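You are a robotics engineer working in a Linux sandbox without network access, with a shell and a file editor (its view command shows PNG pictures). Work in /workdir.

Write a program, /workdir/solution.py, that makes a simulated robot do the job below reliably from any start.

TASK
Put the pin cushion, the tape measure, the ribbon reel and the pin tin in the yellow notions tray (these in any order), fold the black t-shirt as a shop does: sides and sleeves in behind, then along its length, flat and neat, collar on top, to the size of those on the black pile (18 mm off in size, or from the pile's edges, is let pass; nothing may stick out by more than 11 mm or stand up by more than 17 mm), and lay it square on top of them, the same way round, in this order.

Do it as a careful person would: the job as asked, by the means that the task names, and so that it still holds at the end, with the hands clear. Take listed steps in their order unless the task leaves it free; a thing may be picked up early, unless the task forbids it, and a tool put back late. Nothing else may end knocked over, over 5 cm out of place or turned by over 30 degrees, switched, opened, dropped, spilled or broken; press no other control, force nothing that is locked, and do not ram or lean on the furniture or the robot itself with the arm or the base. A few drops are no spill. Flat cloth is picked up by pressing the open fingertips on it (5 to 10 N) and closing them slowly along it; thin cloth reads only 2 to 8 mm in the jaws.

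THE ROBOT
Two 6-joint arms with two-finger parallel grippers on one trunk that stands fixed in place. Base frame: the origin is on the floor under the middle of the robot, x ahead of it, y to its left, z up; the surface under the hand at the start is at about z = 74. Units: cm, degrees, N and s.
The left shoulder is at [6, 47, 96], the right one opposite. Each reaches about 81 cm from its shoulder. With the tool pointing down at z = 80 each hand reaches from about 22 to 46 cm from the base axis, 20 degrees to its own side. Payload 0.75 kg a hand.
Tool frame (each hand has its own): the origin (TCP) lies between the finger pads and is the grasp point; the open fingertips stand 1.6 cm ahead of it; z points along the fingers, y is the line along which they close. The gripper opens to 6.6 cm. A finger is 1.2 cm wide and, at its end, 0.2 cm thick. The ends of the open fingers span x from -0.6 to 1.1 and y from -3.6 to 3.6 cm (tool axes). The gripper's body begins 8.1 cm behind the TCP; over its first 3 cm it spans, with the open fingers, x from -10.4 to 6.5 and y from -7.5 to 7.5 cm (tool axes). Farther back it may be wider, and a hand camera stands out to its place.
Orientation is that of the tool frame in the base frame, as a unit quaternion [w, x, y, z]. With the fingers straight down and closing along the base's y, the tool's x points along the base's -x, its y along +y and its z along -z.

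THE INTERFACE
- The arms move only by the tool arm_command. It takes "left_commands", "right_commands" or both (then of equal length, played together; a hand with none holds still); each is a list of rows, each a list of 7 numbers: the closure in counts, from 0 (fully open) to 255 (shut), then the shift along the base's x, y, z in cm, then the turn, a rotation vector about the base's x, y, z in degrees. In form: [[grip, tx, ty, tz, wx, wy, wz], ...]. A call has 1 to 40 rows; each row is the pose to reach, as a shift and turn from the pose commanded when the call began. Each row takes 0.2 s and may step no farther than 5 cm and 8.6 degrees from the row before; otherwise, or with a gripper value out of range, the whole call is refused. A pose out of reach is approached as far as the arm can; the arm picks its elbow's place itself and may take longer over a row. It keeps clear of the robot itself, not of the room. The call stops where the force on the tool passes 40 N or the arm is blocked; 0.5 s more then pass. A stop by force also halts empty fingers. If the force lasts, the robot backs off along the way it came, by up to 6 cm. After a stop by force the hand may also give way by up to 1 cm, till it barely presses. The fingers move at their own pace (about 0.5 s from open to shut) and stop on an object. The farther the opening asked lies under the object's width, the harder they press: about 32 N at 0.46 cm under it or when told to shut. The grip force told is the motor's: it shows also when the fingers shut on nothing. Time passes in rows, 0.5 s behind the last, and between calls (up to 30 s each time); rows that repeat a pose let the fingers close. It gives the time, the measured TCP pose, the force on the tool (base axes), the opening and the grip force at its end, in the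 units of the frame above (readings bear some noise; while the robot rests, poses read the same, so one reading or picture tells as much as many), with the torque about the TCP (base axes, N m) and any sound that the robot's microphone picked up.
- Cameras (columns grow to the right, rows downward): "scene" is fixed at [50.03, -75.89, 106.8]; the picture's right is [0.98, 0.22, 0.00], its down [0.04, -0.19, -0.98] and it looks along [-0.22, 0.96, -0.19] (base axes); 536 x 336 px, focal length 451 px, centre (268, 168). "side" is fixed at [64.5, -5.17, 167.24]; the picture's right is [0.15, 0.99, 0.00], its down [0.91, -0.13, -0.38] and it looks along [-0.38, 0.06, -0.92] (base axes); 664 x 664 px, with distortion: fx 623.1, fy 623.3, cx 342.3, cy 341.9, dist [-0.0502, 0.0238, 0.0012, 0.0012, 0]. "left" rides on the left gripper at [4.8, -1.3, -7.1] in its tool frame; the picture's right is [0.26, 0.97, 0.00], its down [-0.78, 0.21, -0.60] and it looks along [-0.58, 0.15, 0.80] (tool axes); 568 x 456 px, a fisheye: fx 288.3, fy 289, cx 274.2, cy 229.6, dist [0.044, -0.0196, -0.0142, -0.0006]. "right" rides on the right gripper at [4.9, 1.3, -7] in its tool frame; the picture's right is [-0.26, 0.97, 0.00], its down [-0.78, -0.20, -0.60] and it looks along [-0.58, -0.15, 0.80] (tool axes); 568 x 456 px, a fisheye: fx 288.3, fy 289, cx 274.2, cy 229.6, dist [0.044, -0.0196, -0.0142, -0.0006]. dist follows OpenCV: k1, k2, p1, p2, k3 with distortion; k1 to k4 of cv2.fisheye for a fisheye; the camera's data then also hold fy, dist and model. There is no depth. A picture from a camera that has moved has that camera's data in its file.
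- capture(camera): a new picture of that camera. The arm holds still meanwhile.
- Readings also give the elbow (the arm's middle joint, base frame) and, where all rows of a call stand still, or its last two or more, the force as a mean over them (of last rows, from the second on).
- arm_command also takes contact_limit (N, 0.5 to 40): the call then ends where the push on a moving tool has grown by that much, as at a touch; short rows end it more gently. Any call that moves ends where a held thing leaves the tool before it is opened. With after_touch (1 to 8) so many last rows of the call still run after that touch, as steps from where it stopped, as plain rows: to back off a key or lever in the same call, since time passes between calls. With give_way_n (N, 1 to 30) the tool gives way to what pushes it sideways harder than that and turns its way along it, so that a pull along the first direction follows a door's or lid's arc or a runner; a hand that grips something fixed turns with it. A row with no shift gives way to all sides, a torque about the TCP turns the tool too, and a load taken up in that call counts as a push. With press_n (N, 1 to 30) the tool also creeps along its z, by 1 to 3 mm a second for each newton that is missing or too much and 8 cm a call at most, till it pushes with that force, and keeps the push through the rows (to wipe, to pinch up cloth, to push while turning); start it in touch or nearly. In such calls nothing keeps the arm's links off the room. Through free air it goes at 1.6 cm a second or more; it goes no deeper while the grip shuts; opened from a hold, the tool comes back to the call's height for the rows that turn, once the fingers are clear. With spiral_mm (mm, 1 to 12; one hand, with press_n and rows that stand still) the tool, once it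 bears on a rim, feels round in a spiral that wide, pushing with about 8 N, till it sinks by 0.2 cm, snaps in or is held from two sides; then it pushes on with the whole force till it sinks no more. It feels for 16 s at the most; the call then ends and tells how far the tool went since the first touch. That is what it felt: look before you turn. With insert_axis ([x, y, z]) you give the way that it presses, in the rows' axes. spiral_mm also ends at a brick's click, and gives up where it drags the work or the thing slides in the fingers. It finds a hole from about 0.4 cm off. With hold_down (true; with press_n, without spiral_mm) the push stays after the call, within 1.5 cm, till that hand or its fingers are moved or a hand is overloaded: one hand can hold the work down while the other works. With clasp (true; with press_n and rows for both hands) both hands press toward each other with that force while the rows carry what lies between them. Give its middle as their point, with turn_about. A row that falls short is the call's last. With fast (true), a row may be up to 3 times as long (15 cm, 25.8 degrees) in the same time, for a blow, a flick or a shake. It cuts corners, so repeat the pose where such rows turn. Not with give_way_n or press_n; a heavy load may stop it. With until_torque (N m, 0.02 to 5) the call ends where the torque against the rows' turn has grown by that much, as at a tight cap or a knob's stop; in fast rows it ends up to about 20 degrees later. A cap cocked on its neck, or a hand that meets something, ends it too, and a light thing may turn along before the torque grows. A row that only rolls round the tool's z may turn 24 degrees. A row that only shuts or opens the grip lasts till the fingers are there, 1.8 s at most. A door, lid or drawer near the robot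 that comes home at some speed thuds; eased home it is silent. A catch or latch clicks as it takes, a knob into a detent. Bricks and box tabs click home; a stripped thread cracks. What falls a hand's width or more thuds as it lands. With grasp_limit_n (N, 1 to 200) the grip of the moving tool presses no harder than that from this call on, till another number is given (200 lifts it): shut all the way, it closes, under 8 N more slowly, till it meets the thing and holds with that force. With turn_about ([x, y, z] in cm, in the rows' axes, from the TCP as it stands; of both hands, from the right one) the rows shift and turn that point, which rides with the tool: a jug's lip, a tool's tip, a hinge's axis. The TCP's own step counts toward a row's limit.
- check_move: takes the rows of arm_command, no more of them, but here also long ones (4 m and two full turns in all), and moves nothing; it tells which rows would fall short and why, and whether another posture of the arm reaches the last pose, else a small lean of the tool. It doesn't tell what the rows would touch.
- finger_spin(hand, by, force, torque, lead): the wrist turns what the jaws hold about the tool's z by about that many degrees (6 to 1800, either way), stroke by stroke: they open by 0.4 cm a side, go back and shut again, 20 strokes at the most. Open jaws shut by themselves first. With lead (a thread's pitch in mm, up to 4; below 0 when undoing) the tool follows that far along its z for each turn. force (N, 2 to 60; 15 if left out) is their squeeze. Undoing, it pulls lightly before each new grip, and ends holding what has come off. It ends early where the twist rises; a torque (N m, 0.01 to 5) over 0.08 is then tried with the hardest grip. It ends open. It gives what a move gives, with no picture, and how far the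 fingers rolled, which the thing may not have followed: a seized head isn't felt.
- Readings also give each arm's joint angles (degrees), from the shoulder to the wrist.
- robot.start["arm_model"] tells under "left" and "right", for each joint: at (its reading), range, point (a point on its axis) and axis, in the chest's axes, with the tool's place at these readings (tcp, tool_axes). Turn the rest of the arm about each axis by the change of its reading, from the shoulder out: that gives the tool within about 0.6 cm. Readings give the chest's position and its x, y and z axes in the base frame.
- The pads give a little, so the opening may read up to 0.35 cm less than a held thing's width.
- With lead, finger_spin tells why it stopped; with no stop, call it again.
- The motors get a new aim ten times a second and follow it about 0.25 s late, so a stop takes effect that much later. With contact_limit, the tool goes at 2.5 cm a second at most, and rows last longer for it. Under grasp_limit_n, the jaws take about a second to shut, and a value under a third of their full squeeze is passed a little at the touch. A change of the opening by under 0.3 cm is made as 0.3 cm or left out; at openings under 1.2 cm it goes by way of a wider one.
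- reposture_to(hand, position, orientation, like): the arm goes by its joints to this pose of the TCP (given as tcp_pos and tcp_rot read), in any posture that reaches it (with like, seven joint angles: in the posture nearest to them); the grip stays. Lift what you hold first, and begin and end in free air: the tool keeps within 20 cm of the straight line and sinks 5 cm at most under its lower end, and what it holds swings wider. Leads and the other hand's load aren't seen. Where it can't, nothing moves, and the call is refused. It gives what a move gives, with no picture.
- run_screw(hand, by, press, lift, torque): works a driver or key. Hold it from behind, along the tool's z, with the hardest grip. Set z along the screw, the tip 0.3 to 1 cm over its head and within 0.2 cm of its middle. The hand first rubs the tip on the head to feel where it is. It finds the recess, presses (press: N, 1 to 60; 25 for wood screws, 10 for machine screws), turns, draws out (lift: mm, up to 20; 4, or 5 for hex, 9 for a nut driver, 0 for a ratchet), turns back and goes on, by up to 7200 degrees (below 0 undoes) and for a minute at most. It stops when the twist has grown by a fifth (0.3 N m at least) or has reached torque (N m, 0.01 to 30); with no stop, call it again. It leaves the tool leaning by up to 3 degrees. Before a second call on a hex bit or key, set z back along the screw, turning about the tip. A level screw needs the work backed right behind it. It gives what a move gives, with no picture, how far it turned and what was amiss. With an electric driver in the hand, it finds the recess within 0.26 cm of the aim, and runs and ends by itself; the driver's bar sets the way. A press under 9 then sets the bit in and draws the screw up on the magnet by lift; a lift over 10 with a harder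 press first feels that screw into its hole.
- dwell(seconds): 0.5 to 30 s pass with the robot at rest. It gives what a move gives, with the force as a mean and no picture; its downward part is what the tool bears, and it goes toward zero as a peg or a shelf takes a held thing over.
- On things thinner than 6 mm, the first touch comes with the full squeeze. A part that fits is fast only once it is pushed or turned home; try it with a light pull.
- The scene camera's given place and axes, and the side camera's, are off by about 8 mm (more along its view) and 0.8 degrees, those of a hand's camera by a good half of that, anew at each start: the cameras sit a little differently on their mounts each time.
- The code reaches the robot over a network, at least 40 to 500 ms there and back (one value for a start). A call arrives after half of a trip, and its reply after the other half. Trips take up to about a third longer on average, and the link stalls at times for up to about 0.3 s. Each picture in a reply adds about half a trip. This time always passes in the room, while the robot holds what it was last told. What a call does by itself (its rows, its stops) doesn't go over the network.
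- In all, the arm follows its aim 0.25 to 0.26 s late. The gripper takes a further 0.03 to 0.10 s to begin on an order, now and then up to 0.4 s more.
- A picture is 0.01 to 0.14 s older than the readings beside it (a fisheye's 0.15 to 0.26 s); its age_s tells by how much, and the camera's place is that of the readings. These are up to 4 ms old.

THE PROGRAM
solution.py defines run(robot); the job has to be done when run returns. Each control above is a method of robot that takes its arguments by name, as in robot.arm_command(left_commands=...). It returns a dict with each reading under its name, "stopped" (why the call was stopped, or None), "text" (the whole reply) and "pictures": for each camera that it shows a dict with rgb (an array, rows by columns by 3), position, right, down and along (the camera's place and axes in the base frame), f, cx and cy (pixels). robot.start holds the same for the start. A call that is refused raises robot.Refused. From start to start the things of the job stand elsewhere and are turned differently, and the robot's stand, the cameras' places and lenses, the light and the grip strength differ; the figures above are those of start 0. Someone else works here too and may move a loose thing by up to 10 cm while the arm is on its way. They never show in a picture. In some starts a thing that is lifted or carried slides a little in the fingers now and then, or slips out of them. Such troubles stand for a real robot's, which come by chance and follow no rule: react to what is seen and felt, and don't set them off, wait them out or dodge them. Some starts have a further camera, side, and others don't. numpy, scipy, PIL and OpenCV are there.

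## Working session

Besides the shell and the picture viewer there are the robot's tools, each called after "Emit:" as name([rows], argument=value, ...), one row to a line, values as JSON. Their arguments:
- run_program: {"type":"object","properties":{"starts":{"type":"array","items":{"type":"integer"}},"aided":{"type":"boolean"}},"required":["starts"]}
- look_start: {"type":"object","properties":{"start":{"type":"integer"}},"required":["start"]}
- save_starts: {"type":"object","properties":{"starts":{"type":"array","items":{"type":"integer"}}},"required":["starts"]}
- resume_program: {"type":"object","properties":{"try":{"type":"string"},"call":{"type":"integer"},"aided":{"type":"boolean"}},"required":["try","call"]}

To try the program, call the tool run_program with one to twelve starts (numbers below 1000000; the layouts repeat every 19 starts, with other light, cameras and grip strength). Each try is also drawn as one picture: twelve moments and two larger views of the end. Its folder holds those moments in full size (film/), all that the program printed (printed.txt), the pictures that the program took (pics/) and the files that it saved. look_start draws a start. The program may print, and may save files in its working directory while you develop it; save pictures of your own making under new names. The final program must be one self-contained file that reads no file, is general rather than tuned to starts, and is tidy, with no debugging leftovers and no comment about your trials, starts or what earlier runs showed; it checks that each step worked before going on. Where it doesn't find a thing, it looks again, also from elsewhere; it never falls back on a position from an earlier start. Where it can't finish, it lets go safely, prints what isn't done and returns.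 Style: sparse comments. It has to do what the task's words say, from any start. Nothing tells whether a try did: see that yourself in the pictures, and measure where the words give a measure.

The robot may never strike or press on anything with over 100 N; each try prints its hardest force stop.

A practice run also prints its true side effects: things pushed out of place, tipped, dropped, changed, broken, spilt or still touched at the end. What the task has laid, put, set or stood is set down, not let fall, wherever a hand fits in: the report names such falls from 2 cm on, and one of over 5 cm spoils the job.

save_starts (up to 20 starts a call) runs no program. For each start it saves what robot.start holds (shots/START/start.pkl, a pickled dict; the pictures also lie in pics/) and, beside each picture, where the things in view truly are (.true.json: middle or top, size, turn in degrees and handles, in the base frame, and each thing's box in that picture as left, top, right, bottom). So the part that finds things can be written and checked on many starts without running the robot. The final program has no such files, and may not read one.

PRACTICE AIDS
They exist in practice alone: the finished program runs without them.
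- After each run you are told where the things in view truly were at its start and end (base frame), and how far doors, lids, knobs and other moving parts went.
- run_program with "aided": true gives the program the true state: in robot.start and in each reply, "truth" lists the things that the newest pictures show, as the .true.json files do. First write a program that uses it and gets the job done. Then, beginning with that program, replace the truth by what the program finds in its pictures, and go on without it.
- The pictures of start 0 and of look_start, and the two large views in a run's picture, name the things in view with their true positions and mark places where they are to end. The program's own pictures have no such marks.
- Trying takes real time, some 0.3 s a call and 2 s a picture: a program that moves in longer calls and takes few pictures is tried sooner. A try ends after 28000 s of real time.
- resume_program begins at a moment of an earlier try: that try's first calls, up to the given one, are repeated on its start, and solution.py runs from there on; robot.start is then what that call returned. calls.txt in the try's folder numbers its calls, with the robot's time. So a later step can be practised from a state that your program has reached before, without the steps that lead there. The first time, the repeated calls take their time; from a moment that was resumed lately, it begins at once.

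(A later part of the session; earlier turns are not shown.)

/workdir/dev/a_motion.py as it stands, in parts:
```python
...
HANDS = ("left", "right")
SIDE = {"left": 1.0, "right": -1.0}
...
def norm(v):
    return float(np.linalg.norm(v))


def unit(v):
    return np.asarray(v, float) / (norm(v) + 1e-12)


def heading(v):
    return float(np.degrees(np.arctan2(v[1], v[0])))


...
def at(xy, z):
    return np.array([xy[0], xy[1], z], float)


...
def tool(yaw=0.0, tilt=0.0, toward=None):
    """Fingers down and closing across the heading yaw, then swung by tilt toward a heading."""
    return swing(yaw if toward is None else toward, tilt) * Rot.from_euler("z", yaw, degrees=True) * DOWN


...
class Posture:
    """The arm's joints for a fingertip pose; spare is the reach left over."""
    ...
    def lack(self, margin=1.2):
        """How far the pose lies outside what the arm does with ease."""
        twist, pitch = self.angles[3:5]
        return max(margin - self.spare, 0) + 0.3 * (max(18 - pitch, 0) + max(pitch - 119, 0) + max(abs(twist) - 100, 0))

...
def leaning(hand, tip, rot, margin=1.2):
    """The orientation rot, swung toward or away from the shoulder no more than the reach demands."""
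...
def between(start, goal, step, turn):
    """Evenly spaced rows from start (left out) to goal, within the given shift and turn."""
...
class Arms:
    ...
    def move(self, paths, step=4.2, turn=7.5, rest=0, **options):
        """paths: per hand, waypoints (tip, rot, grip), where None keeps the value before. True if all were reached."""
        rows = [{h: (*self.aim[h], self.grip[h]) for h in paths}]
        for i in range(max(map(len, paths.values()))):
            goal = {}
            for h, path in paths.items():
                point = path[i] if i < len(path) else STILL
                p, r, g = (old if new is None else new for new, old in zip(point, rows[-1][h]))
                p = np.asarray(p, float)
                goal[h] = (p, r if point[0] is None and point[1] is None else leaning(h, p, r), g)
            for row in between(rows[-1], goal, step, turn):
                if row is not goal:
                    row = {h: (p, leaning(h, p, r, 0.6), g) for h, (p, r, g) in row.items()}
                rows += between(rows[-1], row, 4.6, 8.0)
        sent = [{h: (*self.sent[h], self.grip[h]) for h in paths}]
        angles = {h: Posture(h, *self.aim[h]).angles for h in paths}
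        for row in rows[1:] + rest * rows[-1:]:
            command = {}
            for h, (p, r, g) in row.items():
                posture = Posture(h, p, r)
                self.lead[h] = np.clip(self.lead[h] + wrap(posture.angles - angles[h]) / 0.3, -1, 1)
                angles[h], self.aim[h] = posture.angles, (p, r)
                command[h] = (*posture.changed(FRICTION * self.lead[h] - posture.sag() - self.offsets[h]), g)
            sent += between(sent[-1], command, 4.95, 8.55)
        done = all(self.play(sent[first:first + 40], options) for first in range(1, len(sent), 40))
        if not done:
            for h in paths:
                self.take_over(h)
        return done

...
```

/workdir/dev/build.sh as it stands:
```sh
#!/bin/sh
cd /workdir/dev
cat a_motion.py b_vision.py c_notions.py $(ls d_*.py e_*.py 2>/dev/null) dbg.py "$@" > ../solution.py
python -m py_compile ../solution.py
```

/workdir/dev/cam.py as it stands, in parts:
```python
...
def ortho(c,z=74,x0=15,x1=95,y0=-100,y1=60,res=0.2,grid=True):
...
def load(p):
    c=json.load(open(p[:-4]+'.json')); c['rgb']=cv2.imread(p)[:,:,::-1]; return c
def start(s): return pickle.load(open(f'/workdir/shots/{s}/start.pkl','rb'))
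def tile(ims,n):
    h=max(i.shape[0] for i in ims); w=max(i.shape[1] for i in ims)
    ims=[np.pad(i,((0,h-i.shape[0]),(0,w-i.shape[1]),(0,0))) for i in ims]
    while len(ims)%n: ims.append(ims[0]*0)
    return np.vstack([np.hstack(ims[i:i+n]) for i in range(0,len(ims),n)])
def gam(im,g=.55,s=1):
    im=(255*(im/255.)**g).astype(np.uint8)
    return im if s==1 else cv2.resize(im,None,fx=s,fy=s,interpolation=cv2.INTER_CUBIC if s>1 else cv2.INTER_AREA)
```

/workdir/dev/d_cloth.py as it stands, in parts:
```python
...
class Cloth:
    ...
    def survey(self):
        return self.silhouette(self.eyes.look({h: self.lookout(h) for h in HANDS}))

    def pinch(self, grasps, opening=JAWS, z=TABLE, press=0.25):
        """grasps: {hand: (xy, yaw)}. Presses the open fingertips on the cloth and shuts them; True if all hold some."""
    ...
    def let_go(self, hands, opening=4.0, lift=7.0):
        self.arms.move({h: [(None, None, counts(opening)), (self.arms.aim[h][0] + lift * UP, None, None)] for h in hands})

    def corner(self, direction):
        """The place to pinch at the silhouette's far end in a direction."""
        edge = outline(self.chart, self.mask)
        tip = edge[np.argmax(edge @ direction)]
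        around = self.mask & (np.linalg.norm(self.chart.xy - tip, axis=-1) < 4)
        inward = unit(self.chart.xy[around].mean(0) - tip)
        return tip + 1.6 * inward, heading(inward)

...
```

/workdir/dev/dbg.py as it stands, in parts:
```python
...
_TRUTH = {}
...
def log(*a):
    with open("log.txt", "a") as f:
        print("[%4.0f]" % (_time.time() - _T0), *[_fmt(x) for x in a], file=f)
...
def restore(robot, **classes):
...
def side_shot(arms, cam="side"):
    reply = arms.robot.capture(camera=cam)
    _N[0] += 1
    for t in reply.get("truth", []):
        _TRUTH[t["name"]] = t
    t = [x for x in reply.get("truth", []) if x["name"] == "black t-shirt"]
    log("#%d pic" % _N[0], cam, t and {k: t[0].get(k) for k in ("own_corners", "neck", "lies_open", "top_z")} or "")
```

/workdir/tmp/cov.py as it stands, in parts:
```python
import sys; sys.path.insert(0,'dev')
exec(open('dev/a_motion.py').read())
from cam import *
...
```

View /workdir/tmp/a.png

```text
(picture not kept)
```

```bash
cd /workdir; cat dev/b_vision.py dev/c_notions.py dev/exp4.py dev/resume.py
```

```text
# ---------------------------------------------------------------- cameras

class Chart:
    """A grid over a part of the table, indexed [x, y]."""

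    def __init__(self, x0, x1, y0, y1, cell):
        self.origin, self.cell = np.array([x0, y0], float), cell
        self.xy = np.stack(np.meshgrid(np.arange(x0, x1, cell), np.arange(y0, y1, cell), indexing="ij"), -1)
        self.x, self.y = self.xy[..., 0], self.xy[..., 1]

    @classmethod
    def around(cls, p, half, cell):
        return cls(p[0] - half, p[0] + half, p[1] - half, p[1] + half, cell)

    def disc(self, radius):
        n = int(round(radius / self.cell))
        return (np.hypot(*np.mgrid[-n:n + 1, -n:n + 1]) <= n + 0.3).astype(np.uint8)

    def grown(self, mask, by):
        change = cv2.dilate if by > 0 else cv2.erode
        return change(mask.astype(np.uint8), self.disc(abs(by))) > 0

    def area(self, mask):
        return float(mask.sum()) * self.cell ** 2

    def blobs(self, mask, least):
        """The connected parts of a mask with their holes filled, largest first."""
        labels, count = ndimage.label(mask)
        sizes = np.bincount(labels.ravel(), minlength=count + 1)[1:] * self.cell ** 2
        return [ndimage.binary_fill_holes(labels == i + 1) for i in np.argsort(-sizes) if sizes[i] >= least]

    def box(self, mask):
        """Middle, heading of the longer side, length and width of the smallest rectangle round a mask."""
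        middle, (a, b), angle = cv2.minAreaRect(self.xy[mask].astype(np.float32))
        return np.array(middle), wrap(angle + 90 * (b > a), 180), max(a, b) + self.cell, min(a, b) + self.cell

    def sample(self, image, points):
        index = (np.asarray(points, float) - self.origin) / self.cell
        return ndimage.map_coordinates(image.astype(np.float32), np.moveaxis(index, -1, 0), order=1, mode="nearest")


class Picture:
    """A picture from a hand's fisheye camera."""

    def __init__(self, data, hand, tip, rot):
        self.hand, self.rgb = hand, np.ascontiguousarray(data["rgb"])
        self.focal, self.centre = np.array([data["f"], data["fy"]]), np.array([data["cx"], data["cy"]]) - 0.5
        self.lens = np.r_[np.asarray(data["dist"])[::-1], 1.0]
        self.read_place = np.array(data["position"], float)
        self.read_axes = np.array([data["right"], data["down"], data["along"]], float)
        turn, shift = Posture(hand, tip, rot).response(self.read_place)
        mount = rot.as_matrix()
        self.turn, self.shift = np.hstack([turn, np.radians(mount), 0 * mount]), np.hstack([shift, 0 * mount, mount])

    def correct(self, errors):
        """errors: six joint offsets, then the turn and the shift of the camera on its mount."""
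        self.place = self.read_place + self.shift @ errors
        self.axes = Rot.from_rotvec(self.turn @ errors).apply(self.read_axes)

    def prepare(self, errors, clear):
        self.correct(errors)
        self.clear, self.white = clear, np.ones(3, np.float32)
        colour, seen = self.top(Chart(32, 80, -80, 45, 1.5), TABLE)
        colour = colour[seen & (colour.min(-1) > 0.55 * colour.max(-1))]
        if len(colour):
            bright = colour.sum(1)
            self.white = np.median(colour[bright >= 0.7 * np.percentile(bright, 90)], axis=0)
        return self

    def pixels(self, points):
        p = (points - self.place) @ self.axes.T
        r = np.hypot(p[..., 0], p[..., 1]) + 1e-9
        angle = np.arctan2(r, p[..., 2])
        scale = np.where(angle < 1.25, angle * np.polyval(self.lens, angle ** 2), 9.0) / r
        return p[..., :2] * scale[..., None] * self.focal + self.centre

    def rays(self, pixels):
        p = (pixels - self.centre) / self.focal
        angle = r = np.hypot(p[:, 0], p[:, 1]) + 1e-9
        for _ in range(12):
            angle = r / np.polyval(self.lens, angle ** 2)
        return np.c_[p * (np.sin(angle) / r)[:, None], np.cos(angle)]

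    def top(self, chart, z):
        """The view from above of the plane at height z: colours relative to the table's, and what is in sight."""
        uv = self.pixels(np.dstack([chart.xy, np.full(chart.x.shape, z)])).astype(np.float32)
        colour = cv2.remap(self.rgb, uv, None, cv2.INTER_LINEAR).astype(np.float32) / self.white
        return colour, cv2.remap(self.clear, uv, None, cv2.INTER_NEAREST) > 0


def matched_rays(pictures, clear):
    """Pairs of pictures and the rays, in camera axes, of features that both show."""
    sift, features = cv2.SIFT_create(600, contrastThreshold=0.02), []
    for p in pictures:
        points, codes = sift.detectAndCompute(cv2.cvtColor(p.rgb, cv2.COLOR_RGB2GRAY), clear[p.hand])
        if len(points) > 5:
            codes = np.sqrt(codes / codes.sum(1, keepdims=True))
            features.append((pictures.index(p), p.rays(np.array([k.pt for k in points])), codes))
    pairs, rays = [], []
    for (i, rays_i, codes_i), (j, rays_j, codes_j) in combinations(features, 2):
        if norm(pictures[i].read_place - pictures[j].read_place) > 4:
            gap = np.sqrt(np.maximum(2 - 2 * codes_i @ codes_j.T, 0))
            best = gap.argmin(1)
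            first, second = np.partition(gap, 1, axis=1)[:, :2].T
            for k in np.flatnonzero((first < 0.75 * second) & (gap.argmin(0)[best] == np.arange(len(best)))):
                pairs.append((i, j))
                rays.append((rays_i[k], rays_j[best[k]]))
    return np.array(pairs, int).reshape(-1, 2), np.array(rays).reshape(-1, 2, 3)


def fit_errors(pictures, clear):
    """The errors of joints and camera mounts that make matched rays meet, and how many then do."""
    pairs, rays = matched_rays(pictures, clear)
    spread = np.tile([0.5, 0.4, 0.6, 2, 2, 2, 0.4, 0.4, 0.4, 0.3, 0.3, 0.3], 2)

    def misses(errors):
        for p in pictures:
            p.correct(errors.reshape(2, 12)[HANDS.index(p.hand)])
        places, axes = np.array([p.place for p in pictures]), np.array([p.axes for p in pictures])
        a, b = np.einsum("nki,nkij->knj", rays, axes[pairs])
        base = places[pairs[:, 0]] - places[pairs[:, 1]]
        na, nb = np.cross(base, a), np.cross(base, b)
        return pictures[0].focal[0] * (na * b).sum(1) / np.sqrt((na * na + nb * nb).sum(1))

    def cost(errors, scale):
        miss = misses(errors) / scale
        return np.r_[0.7 * np.sign(miss) * np.sqrt(np.log1p(miss ** 2)), errors / spread]

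    errors = np.zeros(24)
    for scale in (8, 4, 2, 1, 0.6):
        errors = least_squares(cost, errors, args=(scale,), max_nfev=6).x
    return dict(zip(HANDS, errors.reshape(2, 12))), int((np.abs(misses(errors)) < 1).sum())


class Eyes:
    """Takes pictures with the hands' cameras, which it first calibrates together with the arms."""

    TOUR = [((38, 52, 104), 10, -5, 10), ((46, 40, 96), -50, 15, 20), ((40, 30, 108), 20, -15, 20),
            ((45, 22, 100), 60, -10, 60), ((30, 18, 94), -20, 25, -20), ((40, 20, 93), -100, 0, 0),
            ((44, 18, 97), -60, -12, -60), ((33, 14, 112), -15, 0, 0)]

    def __init__(self, arms):
        self.arms = arms

    def shot(self, hand):
        return Picture(self.arms.robot.capture(camera=hand)["pictures"][hand], hand, *self.arms.reading(hand))

    def calibrate(self):
        pictures = []
        for lift in (0, 5):
            for (x, y, z), yaw, tilt, toward in self.TOUR:
                self.arms.move({h: [((x, s * y, z + lift), tool(s * yaw, tilt, s * toward), OPEN)]
                                for h, s in SIDE.items()}, rest=3)
                pictures += [self.shot(h) for h in HANDS]
            self.clear = {h: self.past_fingers([p.rgb for p in pictures if p.hand == h]) for h in HANDS}
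            self.errors, matches = fit_errors(pictures, self.clear)
            if matches > 250:
                break
        self.arms.offsets = {h: self.errors[h][:6] for h in HANDS}
        return [p.prepare(self.errors[p.hand], self.clear[p.hand]) for p in pictures]

    @staticmethod
    def past_fingers(images):
        """The pixels that the open fingers and the lens's rim leave free: those are dark in all pictures."""
        grey = [cv2.GaussianBlur(image.max(2), (0, 0), 1.2) for image in images]
        brightest = np.max([g / np.percentile(g, 90) for g in grey], axis=0)
        blind = cv2.dilate((brightest < 0.55).astype(np.uint8), np.ones((9, 9)))
        blind[[0, 1, -2, -1], :] = blind[:, [0, 1, -2, -1]] = 1
        return 1 - blind

    def picture(self, hand):
        return self.shot(hand).prepare(self.errors[hand], self.clear[hand])

    def look(self, poses):
        """Brings the open hands to poses {hand: (tip, rot)} and takes a picture with each."""
        self.arms.move({h: [(p, r, OPEN)] for h, (p, r) in poses.items()}, rest=2)
        return [self.picture(h) for h in poses]

    def look_at(self, hand, xy, height, yaw):
        """A picture from a camera about that high over the table, with xy between the fingers."""
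        return self.look({hand: (at(xy - 0.1 * height * along(yaw), TABLE + height - 9), tool(yaw))})[0]


def shade(colour):
    return colour.mean(-1)


def pale(colour):
    return (shade(colour) > 0.6) & (colour.min(-1) > 0.75 * colour.max(-1))


def dark(colour):
    return (shade(colour) < 0.56) & (colour.max(-1) - colour.min(-1) < 0.17)


def votes(pictures, chart, z, test):
    """For each cell, the share of the pictures that see it in which it passes the test, and their number."""
    views = [p.top(chart, z) for p in pictures]
    count = np.sum([seen for _, seen in views], axis=0)
    return np.sum([test(colour) & seen for colour, seen in views], axis=0) / np.maximum(count, 1), count


def table_edges(pictures):
    """x of the table's near edge and y of its left end."""
    chart = Chart(14, 80, -45, 56, 0.25)
    share, count = votes(pictures, chart, TABLE, lambda colour: ~dark(colour))
    top, seen = (share > 0.6) & (count > 0), count > 0
    middle = np.abs(chart.y[0]) < 40
    rows = top[:, middle].sum(1) / np.maximum(seen[:, middle].sum(1), 1)
    off = np.flatnonzero((rows < 0.3) & (chart.x[:, 0] < 42))
    near = chart.x[off[-1] + 1, 0] if len(off) else chart.x[0, 0]
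    deep = chart.x[:, 0] > near + 4
    columns = top[deep].sum(0) / np.maximum(seen[deep].sum(0), 1)
    off = np.flatnonzero((columns < 0.4) & (chart.y[0] > 30))
    return near, chart.y[0, off[0] if len(off) else -1]


# ---------------------------------------------------------------- notions and tray

def red(c):
    return (c[..., 0] > 2 * c[..., 1:].max(-1)) & (c[..., 0] > 0.3)


def teal(c):
    return (c[..., 1] > 1.45 * c[..., 0]) & (c[..., 2] > 0.8 * c[..., 1]) & (c[..., 2] < 1.13 * c[..., 1]) & (c[..., 1] > 0.3)


def blue(c):
    return (c[..., 2] > 1.2 * c[..., 0]) & (c[..., 2] > 1.13 * c[..., 1]) & (c[..., 2] > 0.45)


def yellow(c):
    return (c[..., 2] < 0.6 * c[..., 1]) & (c[..., 1] > 0.6 * c[..., 0]) & (c[..., 0] > 0.5)


# name: colour, height of the middle of the coloured part, area from above
NOTIONS = {"pin cushion": (red, 2.0, 16.5), "tape measure": (teal, 1.1, 20.0),
           "ribbon reel": (None, 2.2, 18.0), "pin tin": (blue, 1.0, 17.5)}
TRAY_HALF, TRAY_RIM, TRAY_FLOOR, TRAY_SPOT = 8.5, 3.0, 0.4, 3.4


def reel_in(picture, chart):
    """The reel shows as a small dark hole in a white disc."""
    colour, seen = picture.top(chart, TABLE + NOTIONS["ribbon reel"][1])
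    n = len(chart.disc(2.0)) // 2
    radius = np.hypot(*np.mgrid[-n:n + 1, -n:n + 1]) * chart.cell
    hole, rim, disc = radius < 0.35, (radius > 0.7) & (radius < 0.95), (radius > 0.7) & (radius < 1.95)
    grey = shade(colour)
    white = (grey > 0.75) & (colour.min(-1) > 0.75 * colour.max(-1)) & seen
    contrast = cv2.erode(grey, rim.astype(np.uint8)) - cv2.filter2D(grey, -1, hole / hole.sum())
    contrast[~seen | (cv2.filter2D(white.astype(np.float32), -1, disc / disc.sum()) < 0.85)] = 0
    if contrast.max() < 0.15:
        return None
    peak = chart.xy.reshape(-1, 2)[contrast.argmax()]
    near = (np.linalg.norm(chart.xy - peak, axis=-1) < 0.6) & (contrast > 0.5 * contrast.max())
    return chart.xy[near].mean(0), 0.0


def notion_in(picture, chart, name):
    test, height, area = NOTIONS[name]
    if test is None:
        return reel_in(picture, chart)
    colour, seen = picture.top(chart, TABLE + height)
    patch = chart.grown(chart.grown(test(colour) & seen, 0.6), -0.6)
    for blob in chart.blobs(patch, 0.4 * area):
        if 0.65 * area < chart.area(blob) < 2.2 * area and seen[chart.grown(blob, 0.3)].all():
            return chart.xy[blob].mean(0), chart.box(blob)[1]
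    return None


def tray_in(picture, chart):
    colour, seen = picture.top(chart, TABLE + TRAY_RIM / 2)
    for blob in chart.blobs(yellow(colour) & seen, 100)[:1]:
        middle, yaw, length, width = chart.box(blob)
        if 2 * TRAY_HALF - 0.8 < width and length < 2 * TRAY_HALF + 3.5 and chart.area(blob) > 0.8 * length * width:
            return middle, yaw
    return None


def best_sighting(pictures, find):
    """Of what find() makes of each picture, that which was seen most nearly from above."""
    found = [(p, find(p)) for p in pictures]
    found = [(norm(p.place[:2] - f[0]) / (p.place[2] - TABLE), f) for p, f in found if f]
    if len(found) > 2:
        middle = np.median([f[0] for _, f in found], axis=0)
        found = [item for item in found if norm(item[1][0] - middle) < 3] or found
    return min(found, key=lambda item: item[0])[1] if found else None


def off_square(points, middle, yaw, half):
    """Distance of points from a square; negative inside."""
    d = np.abs(turned(np.asarray(points) - middle, -yaw)) - half
    return np.linalg.norm(np.maximum(d, 0), axis=-1) + np.minimum(d.max(-1), 0)


class Notions:
    """The left hand's work: notions into the tray, and the tray out of the shirt's way and back."""

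    hand = "left"

    def __init__(self, arms, eyes, pictures, near, left_end):
        self.arms, self.eyes = arms, eyes
        self.chart = Chart(near, near + 58, -25, left_end, 0.2)
        self.aside = left_end - TRAY_HALF - 1.5
        self.things = {n: best_sighting(pictures, lambda p: notion_in(p, self.chart, n)) for n in NOTIONS}
        self.tray = best_sighting(pictures, lambda p: tray_in(p, self.chart))
        self.home = None

    def search(self, what, find, guess):
        """Looks where a thing was last seen, then from elsewhere."""
        views = [] if guess is None else [(guess[0], 30, radial(self.hand, guess[0]) + 20), (guess[0], 36, -5)]
        views += [((42, 12), 40, -15), ((55, 28), 38, -10), ((36, 30), 40, 10), ((56, 6), 38, -40)]
        for xy, height, yaw in views:
            found = find(self.eyes.look_at(self.hand, np.array(xy, float), height, yaw))
            if found:
                return found
        raise Trouble("the %s is not to be seen" % what)

    def find(self, name):
        self.things[name] = self.search(name, lambda p: notion_in(p, self.chart, name), self.things[name])
        return self.things[name]

    def find_tray(self):
        middle, yaw = self.search("tray", lambda p: tray_in(p, self.chart), self.tray)
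        known = self.tray[1] if self.tray else 0.0
        self.tray = middle, known + wrap(yaw - known, 90)
        self.home = self.home or self.tray
        return self.tray

    def in_tray(self, name):
        return self.things[name] is not None and off_square(self.things[name][0], *self.tray, TRAY_HALF) < -1.5

    def loose(self):
        return [n for n in NOTIONS if not self.in_tray(n)]

    def clear_away(self):
        self.find_tray()
        for name in NOTIONS:
            if self.things[name] is None:
                self.find(name)
        for _ in range(12):
            blocking = self.make_room()
            if not self.loose():
                for name in NOTIONS:
                    self.things[name] = notion_in(self.above_tray(name), self.chart, name) or self.find(name)
            if self.loose():
                self.put_in_tray((blocking or self.loose())[0])
            elif not blocking:
                return
        raise Trouble("not in the tray: " + ", ".join(self.loose()))

    def above_tray(self, name):
        if name == next(iter(NOTIONS)):
            self.check = self.eyes.look_at(self.hand, self.tray[0], 30, radial(self.hand, self.tray[0]) + 15)
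        return self.check

    def make_room(self):
        """Slides the tray to the far left, unless notions lie in the way: those are returned."""
        middle, yaw = self.tray
        if middle[1] > min(self.aside, 38) - 2.5 and abs(wrap(yaw, 90)) < 15 and middle[0] > 57:
            return []
        blocking = None
        for x in (64, 66, 62, 68, 60):
            goal, turn = np.array([x, min(self.aside, 40)]), wrap(-yaw, 90)
            swept = [(middle + s * (goal - middle), yaw + s * turn) for s in np.linspace(0.1, 1, 10)]
            blocking = [n for n in self.loose() if min(off_square(self.things[n][0], *t, TRAY_HALF) for t in swept) < 3.2]
            if not blocking:
                self.slide_tray(goal, yaw + turn, 2.0)
                break
        return blocking

    def put_back_tray(self):
        if self.home and (norm(self.tray[0] - self.home[0]) > 1.5 or abs(self.tray[1] - self.home[1]) > 8):
            self.find_tray()
            self.slide_tray(*self.home, 1.5)

    def slide_tray(self, goal, goal_yaw, within):
        hand, arms = self.hand, self.arms
        for _ in range(4):
            middle, yaw = self.tray
            turn = goal_yaw - yaw
            if norm(goal - middle) < within and abs(turn) < 8:
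                return
            walls = [(middle + 8.3 * along(n), goal + 8.3 * along(n + turn), n) for n in yaw + 90 * np.arange(4)]
            start, end, normal = min(walls, key=lambda w: max(distance(hand, w[0]), distance(hand, w[1])))
            closing = radial(hand, start) + wrap(normal + 90 - radial(hand, start), 180)
            z, spin = TABLE + 1.0, Rot.from_euler("z", turn, degrees=True)
            rot = leaning(hand, at(start, z), tool(closing))
            rot = spin.inv() * leaning(hand, at(end, z), spin * rot)
            arms.go(hand, at(start, z + 6), rot, counts(2.6))
            arms.reach(hand, at(start, z))
            arms.go(hand, grip=SHUT, grasp_limit_n=200)
            if 0.05 < arms.width(hand) < 1.5:
                arms.go(hand, at(end, z + 0.6), spin * rot, step=1.6, turn=3)
                arms.reach(hand, at(end, z))
                self.tray = goal, goal_yaw
            arms.go(hand, grip=counts(2.6))
            arms.go(hand, arms.aim[hand][0] + 7 * UP)
            self.find_tray()
        if norm(goal - self.tray[0]) > 2.5 * within or abs(goal_yaw - self.tray[1]) > 22:
            raise Trouble("the tray could not be slid to its place")

    def free_spot(self):
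        """The farthest free quarter of the tray that the hand reaches."""
        middle, yaw = self.tray
        taken = [self.things[n][0] for n in NOTIONS if self.in_tray(n)]
        spots = [middle + turned([TRAY_SPOT, TRAY_SPOT], yaw + 90 * k) for k in range(4)]
        room = [min([norm(s - t) for t in taken] + [5.5]) for s in spots]
        reach = [distance(self.hand, s) for s in spots]
        return spots[max(range(4), key=lambda k: (reach[k] < 67, room[k], reach[k]))]

    def grasp_for(self, name, spot):
        """Yaw and tilt of the tool that keep the fingers off the neighbours and reach both places."""
        hand = self.hand
        xy, axis = self.things[name]
        outward = radial(hand, xy)
        turns = wrap(axis - outward, 90) + np.array([0, -90, 90]) if name == "pin tin" else np.arange(-90, 91, 10)
        others = [self.things[n][0] for n in NOTIONS if n != name]
        options = []
        for yaw in outward + turns:
            fingers = xy + np.outer([-4.3, 4.3], along(yaw + 90))
            room = min([norm(f - o) - 2.7 for f in fingers for o in others] + [*off_square(fingers, *self.tray, TRAY_HALF), 1.8])
            for tilt in range(0, 36, 3):
                poses = (at(xy, TABLE), tool(yaw, tilt)), (at(spot, TABLE), tool(radial(hand, spot), tilt))
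                lack = sum(Posture(hand, *pose).lack(1.6) for pose in poses)
                options.append((lack - room + 0.004 * abs(yaw - outward) + 0.02 * tilt, yaw, tilt))
        return min(options)[1:]

    def put_in_tray(self, name):
        hand, arms = self.hand, self.arms
        spot, z = self.free_spot(), TABLE + 0.55
        for _ in range(4):
            before = self.things[name][0]
            yaw, tilt = self.grasp_for(name, spot)
            back = -tool(yaw, tilt).apply([0, 0, 1.0])
            picture, = self.eyes.look({hand: (at(before, z) + 10 * back, tool(yaw, tilt))})
            self.things[name] = notion_in(picture, Chart.around(before, 14, 0.1), name) or self.find(name)
            if norm(self.things[name][0] - before) < 1.5:
                break
        if self.in_tray(name):
            return
        yaw, tilt = self.grasp_for(name, spot)
        ahead = 0.6 * np.tan(np.radians(tilt))
        grasp = at(self.things[name][0] + ahead * along(yaw), z + 0.01 * tilt)
        arms.reach(hand, grasp + 3.5 * UP, tool(yaw, tilt))
        arms.go(hand, arms.aim[hand][0] - 3.5 * UP, step=2)
        arms.go(hand, grip=SHUT, grasp_limit_n=22)
        width, height = arms.width(hand), arms.tip(hand)[2]
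        if 2.8 < width < 5.8:
            yaw = radial(hand, spot)
            goal = at(spot + ahead * along(yaw), height + TRAY_FLOOR)
            over = height + TRAY_RIM + 1.2
            carried = arms.move({hand: [(at(grasp, over), None, None), (at(goal, over), tool(yaw, tilt), None)]}, step=3.2)
            if carried and arms.width(hand) > 2.5:
                arms.go(hand, goal - 0.15 * UP, step=2)
                self.things[name] = spot, 0.0
            elif arms.width(hand) > 2.5:
                arms.go(hand, at(arms.tip(hand), height), contact_limit=8)
        arms.go(hand, grip=counts(width + 1.2) if width > 2.8 else OPEN)
        arms.go(hand, at(arms.aim[hand][0], TABLE + 9))


def run(robot):
    S = begin(robot, Cloth)
    c, arms = S["cloth"], S["arms"]
    hand = c.take_from_heap()
    for k in range(2):
        xy, yaw, held = c.trail(hand)
        log("tip", xy, yaw, held)
        side_shot(arms)
        hand = other(hand)
        c.pinch({hand: (xy, yaw)})
        if k == 0:
            arms.go(other(hand), grip=OPEN)
    d, hgt = norm(held[:2] - xy), held[2] - TABLE
    span = np.hypot(d, hgt) + 1.0
    log("span", d, hgt, span)
    def both(x, z, tilt):
        return {h: ((x, s * span / 2, z), tool(-50 * s, tilt), None) for h, s in SIDE.items()}
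    x0 = c.near + 6
    ws = [{h: (at(arms.aim[h][0], 100), None, None) for h in HANDS}, both(46, 116, 40), both(x0 + 32, 112, 45), both(x0, 76, 15)]
    arms.move({h: [w[h] for w in ws] for h in HANDS})
    c.let_go(HANDS)
    c.survey()
    side_shot(arms)
"""usage: resume.py RUNDIR CALL exp.py -> builds solution.py with the state after that call"""
import sys,pickle,base64,subprocess
def recs(f):
    out=[]
    with open(f,'rb') as fh:
        while True:
            try: out.append(pickle.load(fh))
            except EOFError: return out
d,n=sys.argv[1],int(sys.argv[2])
st=[s for s in recs(d+'/state.pkl') if s[0]<=n][-1][1]
open('/workdir/dev/_resume.py','w').write('\n_RESUME = %r\n'%base64.b64encode(pickle.dumps((n,st,recs(d+'/calib.pkl')[-1]))))
subprocess.run(['/workdir/dev/build.sh','_resume.py']+sys.argv[3:],check=True)
```

```bash
cd /workdir; python - <<'E'
import pickle
s=pickle.load(open('shots/0/start.pkl','rb'))
for j in s['arm_model']['right']['joints'] if 'joints' in s['arm_model']['right'] else [s['arm_model']['right']]: print(j)
E
python - <<'E'
import os; os.chdir('/workdir')
exec(open('tmp/ld.py').read())
for x in (66,68,70,72,73,74,75):
  for z in (121,):
    p=np.array([x,16,z]); r=leaning('left',p,tool(-24,60)); P=Posture('left',p,r)
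    print(x,z,round(P.lack(),2),round(P.spare,1),np.round(P.angles),round(np.degrees(np.arccos(-r.as_matrix()[2,2]))))
E
cat runs/010_start12/printed.txt | tail -5
```

```text
{'at': [60.5, 14.69, 0.0, 70.46, -0.06, 95.79, 60.24], 'range': [[-175.0, 175.0], [-104.0, 70.0], [0.0, 0.0], [2.0, 178.0], [-175.0, 175.0], [-105.0, 126.0], [-175.0, 175.0]], 'point': [[6.0, -47.0, -4.8], [6.0, -47.0, 0.0], [6.0, -47.0, 0.0], [12.58, -35.36, 27.51], [22.4, -18.02, 29.2], [27.31, -9.35, 30.05], [27.23, -9.5, 19.57]], 'axis': [[0.0, 0.0, 1.0], [-0.8703, 0.4925, 0.0], [0.0, 0.0, 0.0], [-0.8703, 0.4925, 0.0], [0.4907, 0.8672, 0.0846], [-0.8703, 0.4926, -0.001], [-0.0072, -0.0148, -0.9999]], 'slides': [False, False, False, False, False, False, False], 'tcp': [27.17, -9.64, 10.07], 'tool_axes': [[-1.0, -0.0036, 0.0064], [-0.0037, 0.9999, -0.0147], [-0.0064, -0.0148, -0.9999]]}
66 121 0.0 1.5 [-29.  42.  26.   5.  48.  -6.] 64
68 121 0.0 1.5 [-28.  44.  26.   5.  42.  -5.] 69
70 121 0.0 1.3 [-27.  46.  24.   4.  36.  -4.] 73
72 121 0.0 1.3 [-26.  49.  24.   3.  28.  -3.] 79
73 121 0.0 1.2 [-25.  51.  23.   3.  24.  -3.] 82
74 121 0.14 1.1 [-25.  53.  21.   2.  20.  -2.] 85
75 121 0.57 0.8 [-24.  56.  18.   1.  17.  -1.] 88
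```

```bash
cd /workdir; cat > dev/exp6.py <<'E'


def corners():
    return np.array(_TRUTH["black t-shirt"]["own_corners"])[:, :2]


def frame():
    k = corners()
    hem = {"left": max(k[:2], key=lambda p: p[1]), "right": min(k[:2], key=lambda p: p[1])}
    sl = {"left": max(k[2:], key=lambda p: p[1]), "right": min(k[2:], key=lambda p: p[1])}
    o = k[:2].mean(0); yaw = heading(hem["left"] - hem["right"]) - 90
    return o, yaw, hem, sl


def run(robot):
    S = restore(robot)
    c, arms = S["cloth"], S["arms"]
    c.survey()
    g = {h: c.corner(unit([1, s])) for h, s in SIDE.items()}
    c.pinch({h: (g[h][0], -20 * s) for h, s in SIDE.items()}, opening=5)
    span = norm(g["left"][0] - g["right"][0]) + 0.5
    def both(x, z, tilt):
        return {h: ((x, s * span / 2, z), tool(-22 * s, tilt), None) for h, s in SIDE.items()}
    ws = [{h: (at(arms.aim[h][0], 84), None, None) for h in HANDS}, both(55, 123, 50), both(73, 122, 82)]
    arms.move({h: [w[h] for w in ws] for h in HANDS}, rest=2)
    side_shot(arms, "scene")
    ws = [both(70, 118, 75), both(50, 97, 40), both(31, 77, 10), both(27, 75.5, 10)]
    arms.move({h: [w[h] for w in ws] for h in HANDS})
    side_shot(arms, "scene")
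    side_shot(arms)
    c.let_go(HANDS)
    c.survey()
    side_shot(arms)
E
python dev/resume.py runs/009_start12 93 exp6.py
```

```text
(no output)
```

Emit:
resume_program(try="009_start12", call=93, aided=true)

```text
start 12: the program ran to its end; ended at 190 s after 15 calls; force stops 0; side effects: none; picture: runs/011_start12/film.png
truly, at the start (base frame, cm): pin cushion middle [39.6, 26.7, 75.6], turned -80.0 degrees; yellow notions tray top [58.1, 24.5, 74.4], turned 63.0 degrees; tape measure middle [30.6, 8.0, 75.0], turned -65.0 degrees; ribbon reel middle [33.3, 19.4, 75.1], turned -96.0 degrees; pin tin middle [41.5, 5.8, 75.0], turned -82.0 degrees; black t-shirt middle [51.2, -27.8, 77.0], its own corners (two of the hem, then the upper outer ends) [[43.7, -25.1, 74.2], [49.9, -30.5, 74.4], [49.3, -36.2, 74.1], [46.5, -18.4, 74.1]], the middle of its top edge [60.9, -31.1, 74.9], 18% lying open; notions tray middle [58.1, 24.5, 75.5], turned -117.0 degrees
truly, at the end (base frame, cm): pin cushion middle [68.4, 35.8, 76.0], turned -39.0 degrees; yellow notions tray top [64.6, 39.2, 74.4], turned 89.0 degrees; tape measure middle [68.7, 42.5, 75.4], turned -11.0 degrees; ribbon reel middle [61.9, 35.8, 75.5], turned -61.0 degrees; pin tin middle [61.6, 42.7, 75.4], turned -4.0 degrees; black t-shirt middle [46.1, -0.7, 74.6], its own corners (two of the hem, then the upper outer ends) [[27.7, -16.9, 75.3], [28.2, 15.3, 75.7], [52.5, 18.4, 74.1], [56.1, -24.4, 74.8]], the middle of its top edge [68.2, -0.6, 74.2], 84% lying open
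```

```bash
cd /workdir; cat runs/011_start12/log.txt | cut -c1-220; cat > tmp/v.py <<'E'
exec(open('tmp/ld.py').read())
import cam
rows=[]
n=int(sys.argv[1])
for d in sys.argv[2:]:
    fs=[f for f in sorted(glob.glob('runs/'+d+'/pics/*.png')) if '/000' not in f and ('side' in f or 'scene' in f)][-n:]
    for f in fs:
        if 'side' in f: rows.append(gam(cam.ortho(cam.load(f),74,15,85,-45,45,.2),.6))
        else: rows.append(gam(cv2.resize(cv2.imread(f)[:,50:482],(450,350)),.6))
cv2.imwrite('tmp/a.png',tile(rows,min(n,4) if n>1 else 3))
E
python tmp/v.py 4 011_start12
```

```text
[   3] #94 t=166.4 l 3 to [33.0, 14.0, 112.0] tilt 0 err [0.4, -0.2, -0.2] F [-3, 3, -3] w 6.57   
[   3] #94 t=166.4 r 3 to [33.0, -14.0, 112.0] tilt 0 err [0.4, -0.3, -0.5] F [-3, -2, -1] w 6.59   
[   5] #95 pic left {'own_corners': [[61.5, -20.7, 74.2], [63.1, 13.6, 74.9], [30.0, 24.2, 74.8], [32.0, -24.3, 75.1]], 'neck': [30.0, 0.3, 74.2], 'lies_open': 0.68, 'top_z': 78.0}
[   8] #96 pic right {'own_corners': [[61.5, -20.7, 74.2], [63.1, 13.6, 74.9], [30.0, 24.2, 74.8], [32.0, -24.3, 75.1]], 'neck': [30.0, 0.3, 74.2], 'lies_open': 0.68, 'top_z': 78.0}
[  16] #97 t=170.7 l 15 to [61.9, 13.0, 74.1] tilt 21 err [0.5, -0.2, 0.5] F [-4, 4, 7] w 4.96   
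[  16] #97 t=170.7 r 15 to [60.7, -18.5, 73.9] tilt 11 err [0.3, -0.3, 0.6] F [-5, -2, 10] w 4.98   
[  46] #98 t=174.2 l 6 to [61.9, 13.0, 74.0] tilt 21 err [0.3, -0.6, 0.5] F [-3, 0, 5] w 0.31 {'grasp_limit_n': 200}  
[  46] #98 t=174.2 r 6 to [60.7, -18.5, 73.9] tilt 11 err [0.4, 0.5, 0.6] F [2, 2, 10] w 0.28 {'grasp_limit_n': 200}  
[ 104] #99 t=179.0 l 21 to [73.0, 16.0, 122.0] tilt 84 err [0.1, -0.7, -0.1] F [-5, 3, -2] w 0.29   
[ 104] #99 t=179.0 r 21 to [73.0, -16.0, 122.0] tilt 84 err [-0.2, 0.5, -0.1] F [-6, -2, -3] w 0.28   
[ 106] #100 pic scene {'own_corners': [[73.1, -16.6, 122.1], [72.7, 14.6, 122.0], [72.8, 17.9, 81.5], [72.9, -21.6, 84.8]], 'neck': [73.1, -0.5, 75.3], 'lies_open': 0.13, 'top_z': 123.1}
[ 145] #101 t=184.0 l 19 to [27.0, 16.0, 75.5] tilt 10 err [0.3, -0.4, 0.1] F [0, -4, 1] w 0.29   
[ 145] #101 t=184.0 r 19 to [27.0, -16.0, 75.5] tilt 10 err [0.0, 0.1, -0.1] F [1, 4, -1] w 0.28   
[ 147] #102 pic scene {'own_corners': [[27.3, -16.1, 75.0], [27.6, 15.4, 76.2], [52.7, 18.4, 74.1], [56.1, -24.4, 74.8]], 'neck': [68.2, -0.6, 74.3], 'lies_open': 0.84, 'top_z': 77.4}
[ 150] #103 pic side {'own_corners': [[27.3, -16.1, 75.0], [27.6, 15.4, 76.2], [52.7, 18.4, 74.1], [56.1, -24.4, 74.8]], 'neck': [68.2, -0.6, 74.3], 'lies_open': 0.84, 'top_z': 77.4}
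[ 160] #104 t=185.9 l 3 to [27.0, 16.0, 82.5] tilt 10 err [0.3, -0.1, -0.1] F [0, 0, -1] w 4.0   
[ 160] #104 t=185.9 r 3 to [27.0, -16.0, 82.5] tilt 10 err [-0.1, -0.1, -0.2] F [0, 1, -1] w 3.98   
[ 164] #105 t=188.6 l 10 to [33.0, 14.0, 112.0] tilt 0 err [0.3, -0.3, -0.3] F [-3, 4, -3] w 6.59   
[ 164] #105 t=188.6 r 10 to [33.0, -14.0, 112.0] tilt 0 err [0.1, -0.2, -0.4] F [-3, -4, -3] w 6.58   
[ 165] #106 pic left {'own_corners': [[27.7, -16.9, 75.3], [28.2, 15.3, 75.7], [52.5, 18.4, 74.1], [56.1, -24.4, 74.8]], 'neck': [68.2, -0.6, 74.2], 'lies_open': 0.84, 'top_z': 77.1}
[ 167] #107 pic right {'own_corners': [[27.7, -16.9, 75.3], [28.2, 15.3, 75.7], [52.5, 18.4, 74.1], [56.1, -24.4, 74.8]], 'neck': [68.2, -0.6, 74.2], 'lies_open': 0.84, 'top_z': 77.1}
[ 169] #108 pic side {'own_corners': [[27.7, -16.9, 75.3], [28.2, 15.3, 75.7], [52.5, 18.4, 74.1], [56.1, -24.4, 74.8]], 'neck': [68.2, -0.6, 74.2], 'lies_open': 0.84, 'top_z': 77.1}
```

View /workdir/tmp/a.png

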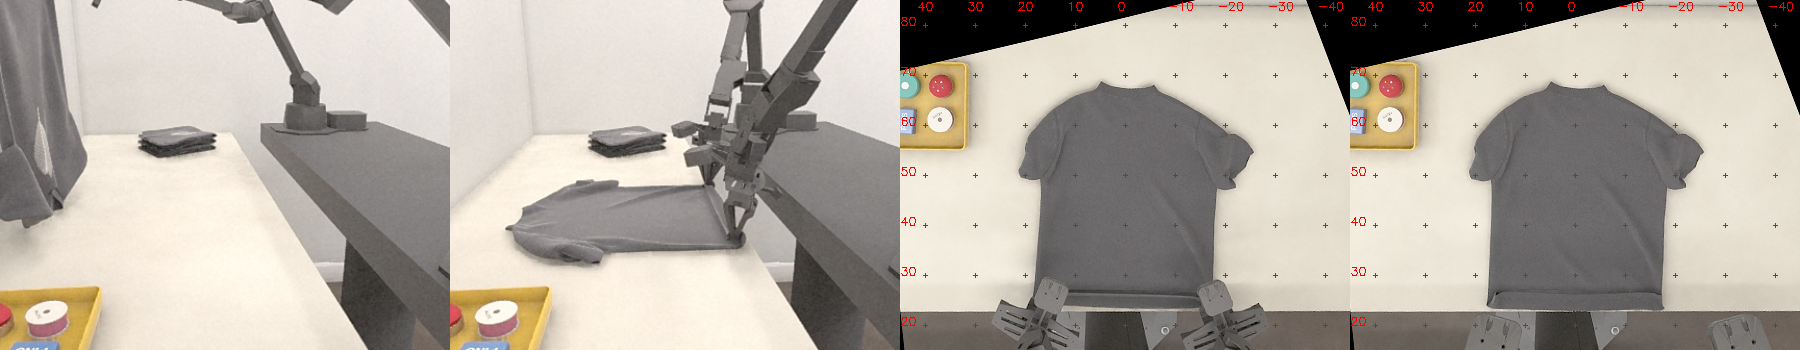

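```bash
cd /workdir; python - <<'E'
import re
s=open('dev/a_motion.py').read()
s=s.replace("""        rows = [{h: (*self.aim[h], self.grip[h]) for h in paths}]
        for i in""","""        pace = 3 if options.get("fast") else 1
        rows = [{h: (*self.aim[h], self.grip[h]) for h in paths}]
        for i in""")
s=s.replace("rows += between(rows[-1], row, 4.6, 8.0)","rows += between(rows[-1], row, 4.6 * pace, 8.0 * pace)")
s=s.replace("sent += between(sent[-1], command, 4.95, 8.55)","sent += between(sent[-1], command, 4.95 * pace, 8.55 * pace)")
open('dev/a_motion.py','w').write(s)
E
cat > dev/exp6.py <<'E'


def run(robot):
    S = restore(robot)
    c, arms = S["cloth"], S["arms"]
    c.survey()
    g = {h: c.corner(unit([1, s])) for h, s in SIDE.items()}
    c.pinch({h: (g[h][0], -20 * s) for h, s in SIDE.items()}, opening=5)
    span = norm(g["left"][0] - g["right"][0]) + 0.5
    def both(x, z, tilt):
        return {h: ((x, s * span / 2, z), tool(-22 * s, tilt), None) for h, s in SIDE.items()}
    def go(ws, **k):
        arms.move({h: [w[h] for w in ws] for h in HANDS}, **k)
    go([{h: (at(arms.aim[h][0], 84), None, None) for h in HANDS}, both(48, 125, 60)])
    log("A")
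    go([both(71, 124, 80), both(69, 116, 72), both(50, 97, 45), both(30, 77, 15), both(27, 75.5, 15)], step=4.6, turn=8)
    side_shot(arms)
    go([both(34, 90, 30), both(44, 124, 55)])
    log("B")
    go([both(52, 124, 62), both(62, 124, 70), both(70, 123, 78), both(70, 115, 72), both(65, 107, 60), both(59, 101, 50), both(53, 96, 45), both(48, 92, 40), both(43, 87, 30), both(38, 83, 25), both(34, 79, 20), both(30, 76.5, 15), both(27, 75.5, 15)], step=14, turn=24, fast=True)
    side_shot(arms)
    go([both(34, 90, 30), both(36, 124, 55)])
    log("C")
    go([both(44, 124, 60), both(56, 124, 66), both(68, 122, 74), both(70, 112, 70), both(64, 100, 55), both(56, 91, 45), both(49, 86, 40), both(43, 82, 30), both(38, 79, 25), both(34, 77, 20), both(30, 76, 15), both(27, 75.5, 15)], step=14, turn=24, fast=True)
    side_shot(arms)
    c.let_go(HANDS)
    c.survey()
    side_shot(arms)
E
python dev/resume.py runs/009_start12 93 exp6.py
```

```text
(no output)
```

Emit:
resume_program(try="009_start12", call=93, aided=true)

```text
start 12: the program ran to its end; ended at 206 s after 19 calls; force stops 0; side effects: none; picture: runs/012_start12/film.png
truly, at the start (base frame, cm): pin cushion middle [39.6, 26.7, 75.6], turned -80.0 degrees; yellow notions tray top [58.1, 24.5, 74.4], turned 63.0 degrees; tape measure middle [30.6, 8.0, 75.0], turned -65.0 degrees; ribbon reel middle [33.3, 19.4, 75.1], turned -96.0 degrees; pin tin middle [41.5, 5.8, 75.0], turned -82.0 degrees; black t-shirt middle [51.2, -27.8, 77.0], its own corners (two of the hem, then the upper outer ends) [[43.7, -25.1, 74.2], [49.9, -30.5, 74.4], [49.3, -36.2, 74.1], [46.5, -18.4, 74.1]], the middle of its top edge [60.9, -31.1, 74.9], 18% lying open; notions tray middle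 [58.1, 24.5, 75.5], turned -117.0 degrees
truly, at the end (base frame, cm): pin cushion middle [68.4, 35.8, 76.0], turned -39.0 degrees; yellow notions tray top [64.6, 39.2, 74.4], turned 89.0 degrees; tape measure middle [68.7, 42.5, 75.4], turned -11.0 degrees; ribbon reel middle [61.9, 35.8, 75.5], turned -61.0 degrees; pin tin middle [61.6, 42.7, 75.4], turned -4.0 degrees; black t-shirt middle [45.5, 0.2, 74.7], its own corners (two of the hem, then the upper outer ends) [[28.1, -15.8, 75.3], [28.2, 16.4, 76.4], [63.3, 19.3, 74.5], [60.4, -20.4, 75.5]], the middle of its top edge [47.2, 0.7, 74.2], 67% lying open
```

```bash
cd /workdir; grep -v ' r [0-9]' runs/012_start12/log.txt | cut -c1-220 | tail -n +6; python tmp/v.py 4 012_start12
```

```text
[ 116] #99 t=181.4 l 15 to [48.0, 16.0, 125.0] tilt 59 err [0.1, -0.5, -0.3] F [1, -2, -1] w 0.31   
[ 116] A
[ 149] #100 t=186.7 l 23 to [27.0, 16.0, 75.5] tilt 15 err [0.4, -0.6, -0.4] F [1, -3, 2] w 0.29   
[ 152] #101 pic side {'own_corners': [[27.3, -16.1, 74.9], [27.6, 15.2, 75.7], [59.8, 25.2, 75.1], [57.7, -24.8, 75.0]], 'neck': [68.9, -0.4, 74.2], 'lies_open': 0.88, 'top_z': 76.9}
[ 179] #102 t=190.5 l 14 to [44.0, 16.0, 124.0] tilt 55 err [0.1, -0.6, -0.6] F [-2, 1, -3] w 0.29   
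[ 179] B
[ 205] #103 t=193.8 l 13 to [27.0, 16.0, 75.5] tilt 15 err [0.1, -0.3, -0.1] F [0, -3, 1] w 0.29 {'fast': True}  
[ 207] #104 pic side {'own_corners': [[27.5, -16.1, 75.0], [27.3, 15.5, 75.9], [60.9, 24.1, 75.2], [59.3, -22.9, 75.4]], 'neck': [54.3, -0.2, 74.2], 'lies_open': 0.76, 'top_z': 77.2}
[ 232] #105 t=197.6 l 14 to [36.0, 16.0, 124.0] tilt 55 err [0.2, -0.4, -0.3] F [-1, 0, -3] w 0.29   
[ 232] C
[ 256] #106 t=201.0 l 13 to [27.0, 16.0, 75.5] tilt 15 err [0.2, -0.3, 0.1] F [1, -4, -2] w 0.29 {'fast': True}  
[ 259] #107 pic side {'own_corners': [[27.6, -15.9, 75.2], [27.5, 15.4, 76.1], [63.3, 19.3, 74.5], [60.7, -20.3, 75.5]], 'neck': [47.2, 0.6, 74.2], 'lies_open': 0.67, 'top_z': 77.6}
[ 269] #108 t=202.7 l 3 to [27.0, 16.0, 82.5] tilt 15 err [0.3, -0.3, -0.2] F [0, 0, -3] w 4.0   
[ 275] #109 t=205.3 l 10 to [33.0, 14.0, 112.0] tilt 0 err [0.2, 0.0, -0.2] F [-2, 4, -3] w 6.59   
[ 277] #110 pic left {'own_corners': [[28.1, -15.8, 75.3], [28.2, 16.4, 76.4], [63.3, 19.3, 74.5], [60.4, -20.4, 75.5]], 'neck': [47.2, 0.7, 74.2], 'lies_open': 0.67, 'top_z': 77.6}
[ 279] #111 pic right {'own_corners': [[28.1, -15.8, 75.3], [28.2, 16.4, 76.4], [63.3, 19.3, 74.5], [60.4, -20.4, 75.5]], 'neck': [47.2, 0.7, 74.2], 'lies_open': 0.67, 'top_z': 77.6}
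[ 281] #112 pic side {'own_corners': [[28.1, -15.8, 75.3], [28.2, 16.4, 76.4], [63.3, 19.3, 74.5], [60.4, -20.4, 75.5]], 'neck': [47.2, 0.7, 74.2], 'lies_open': 0.67, 'top_z': 77.6}
```

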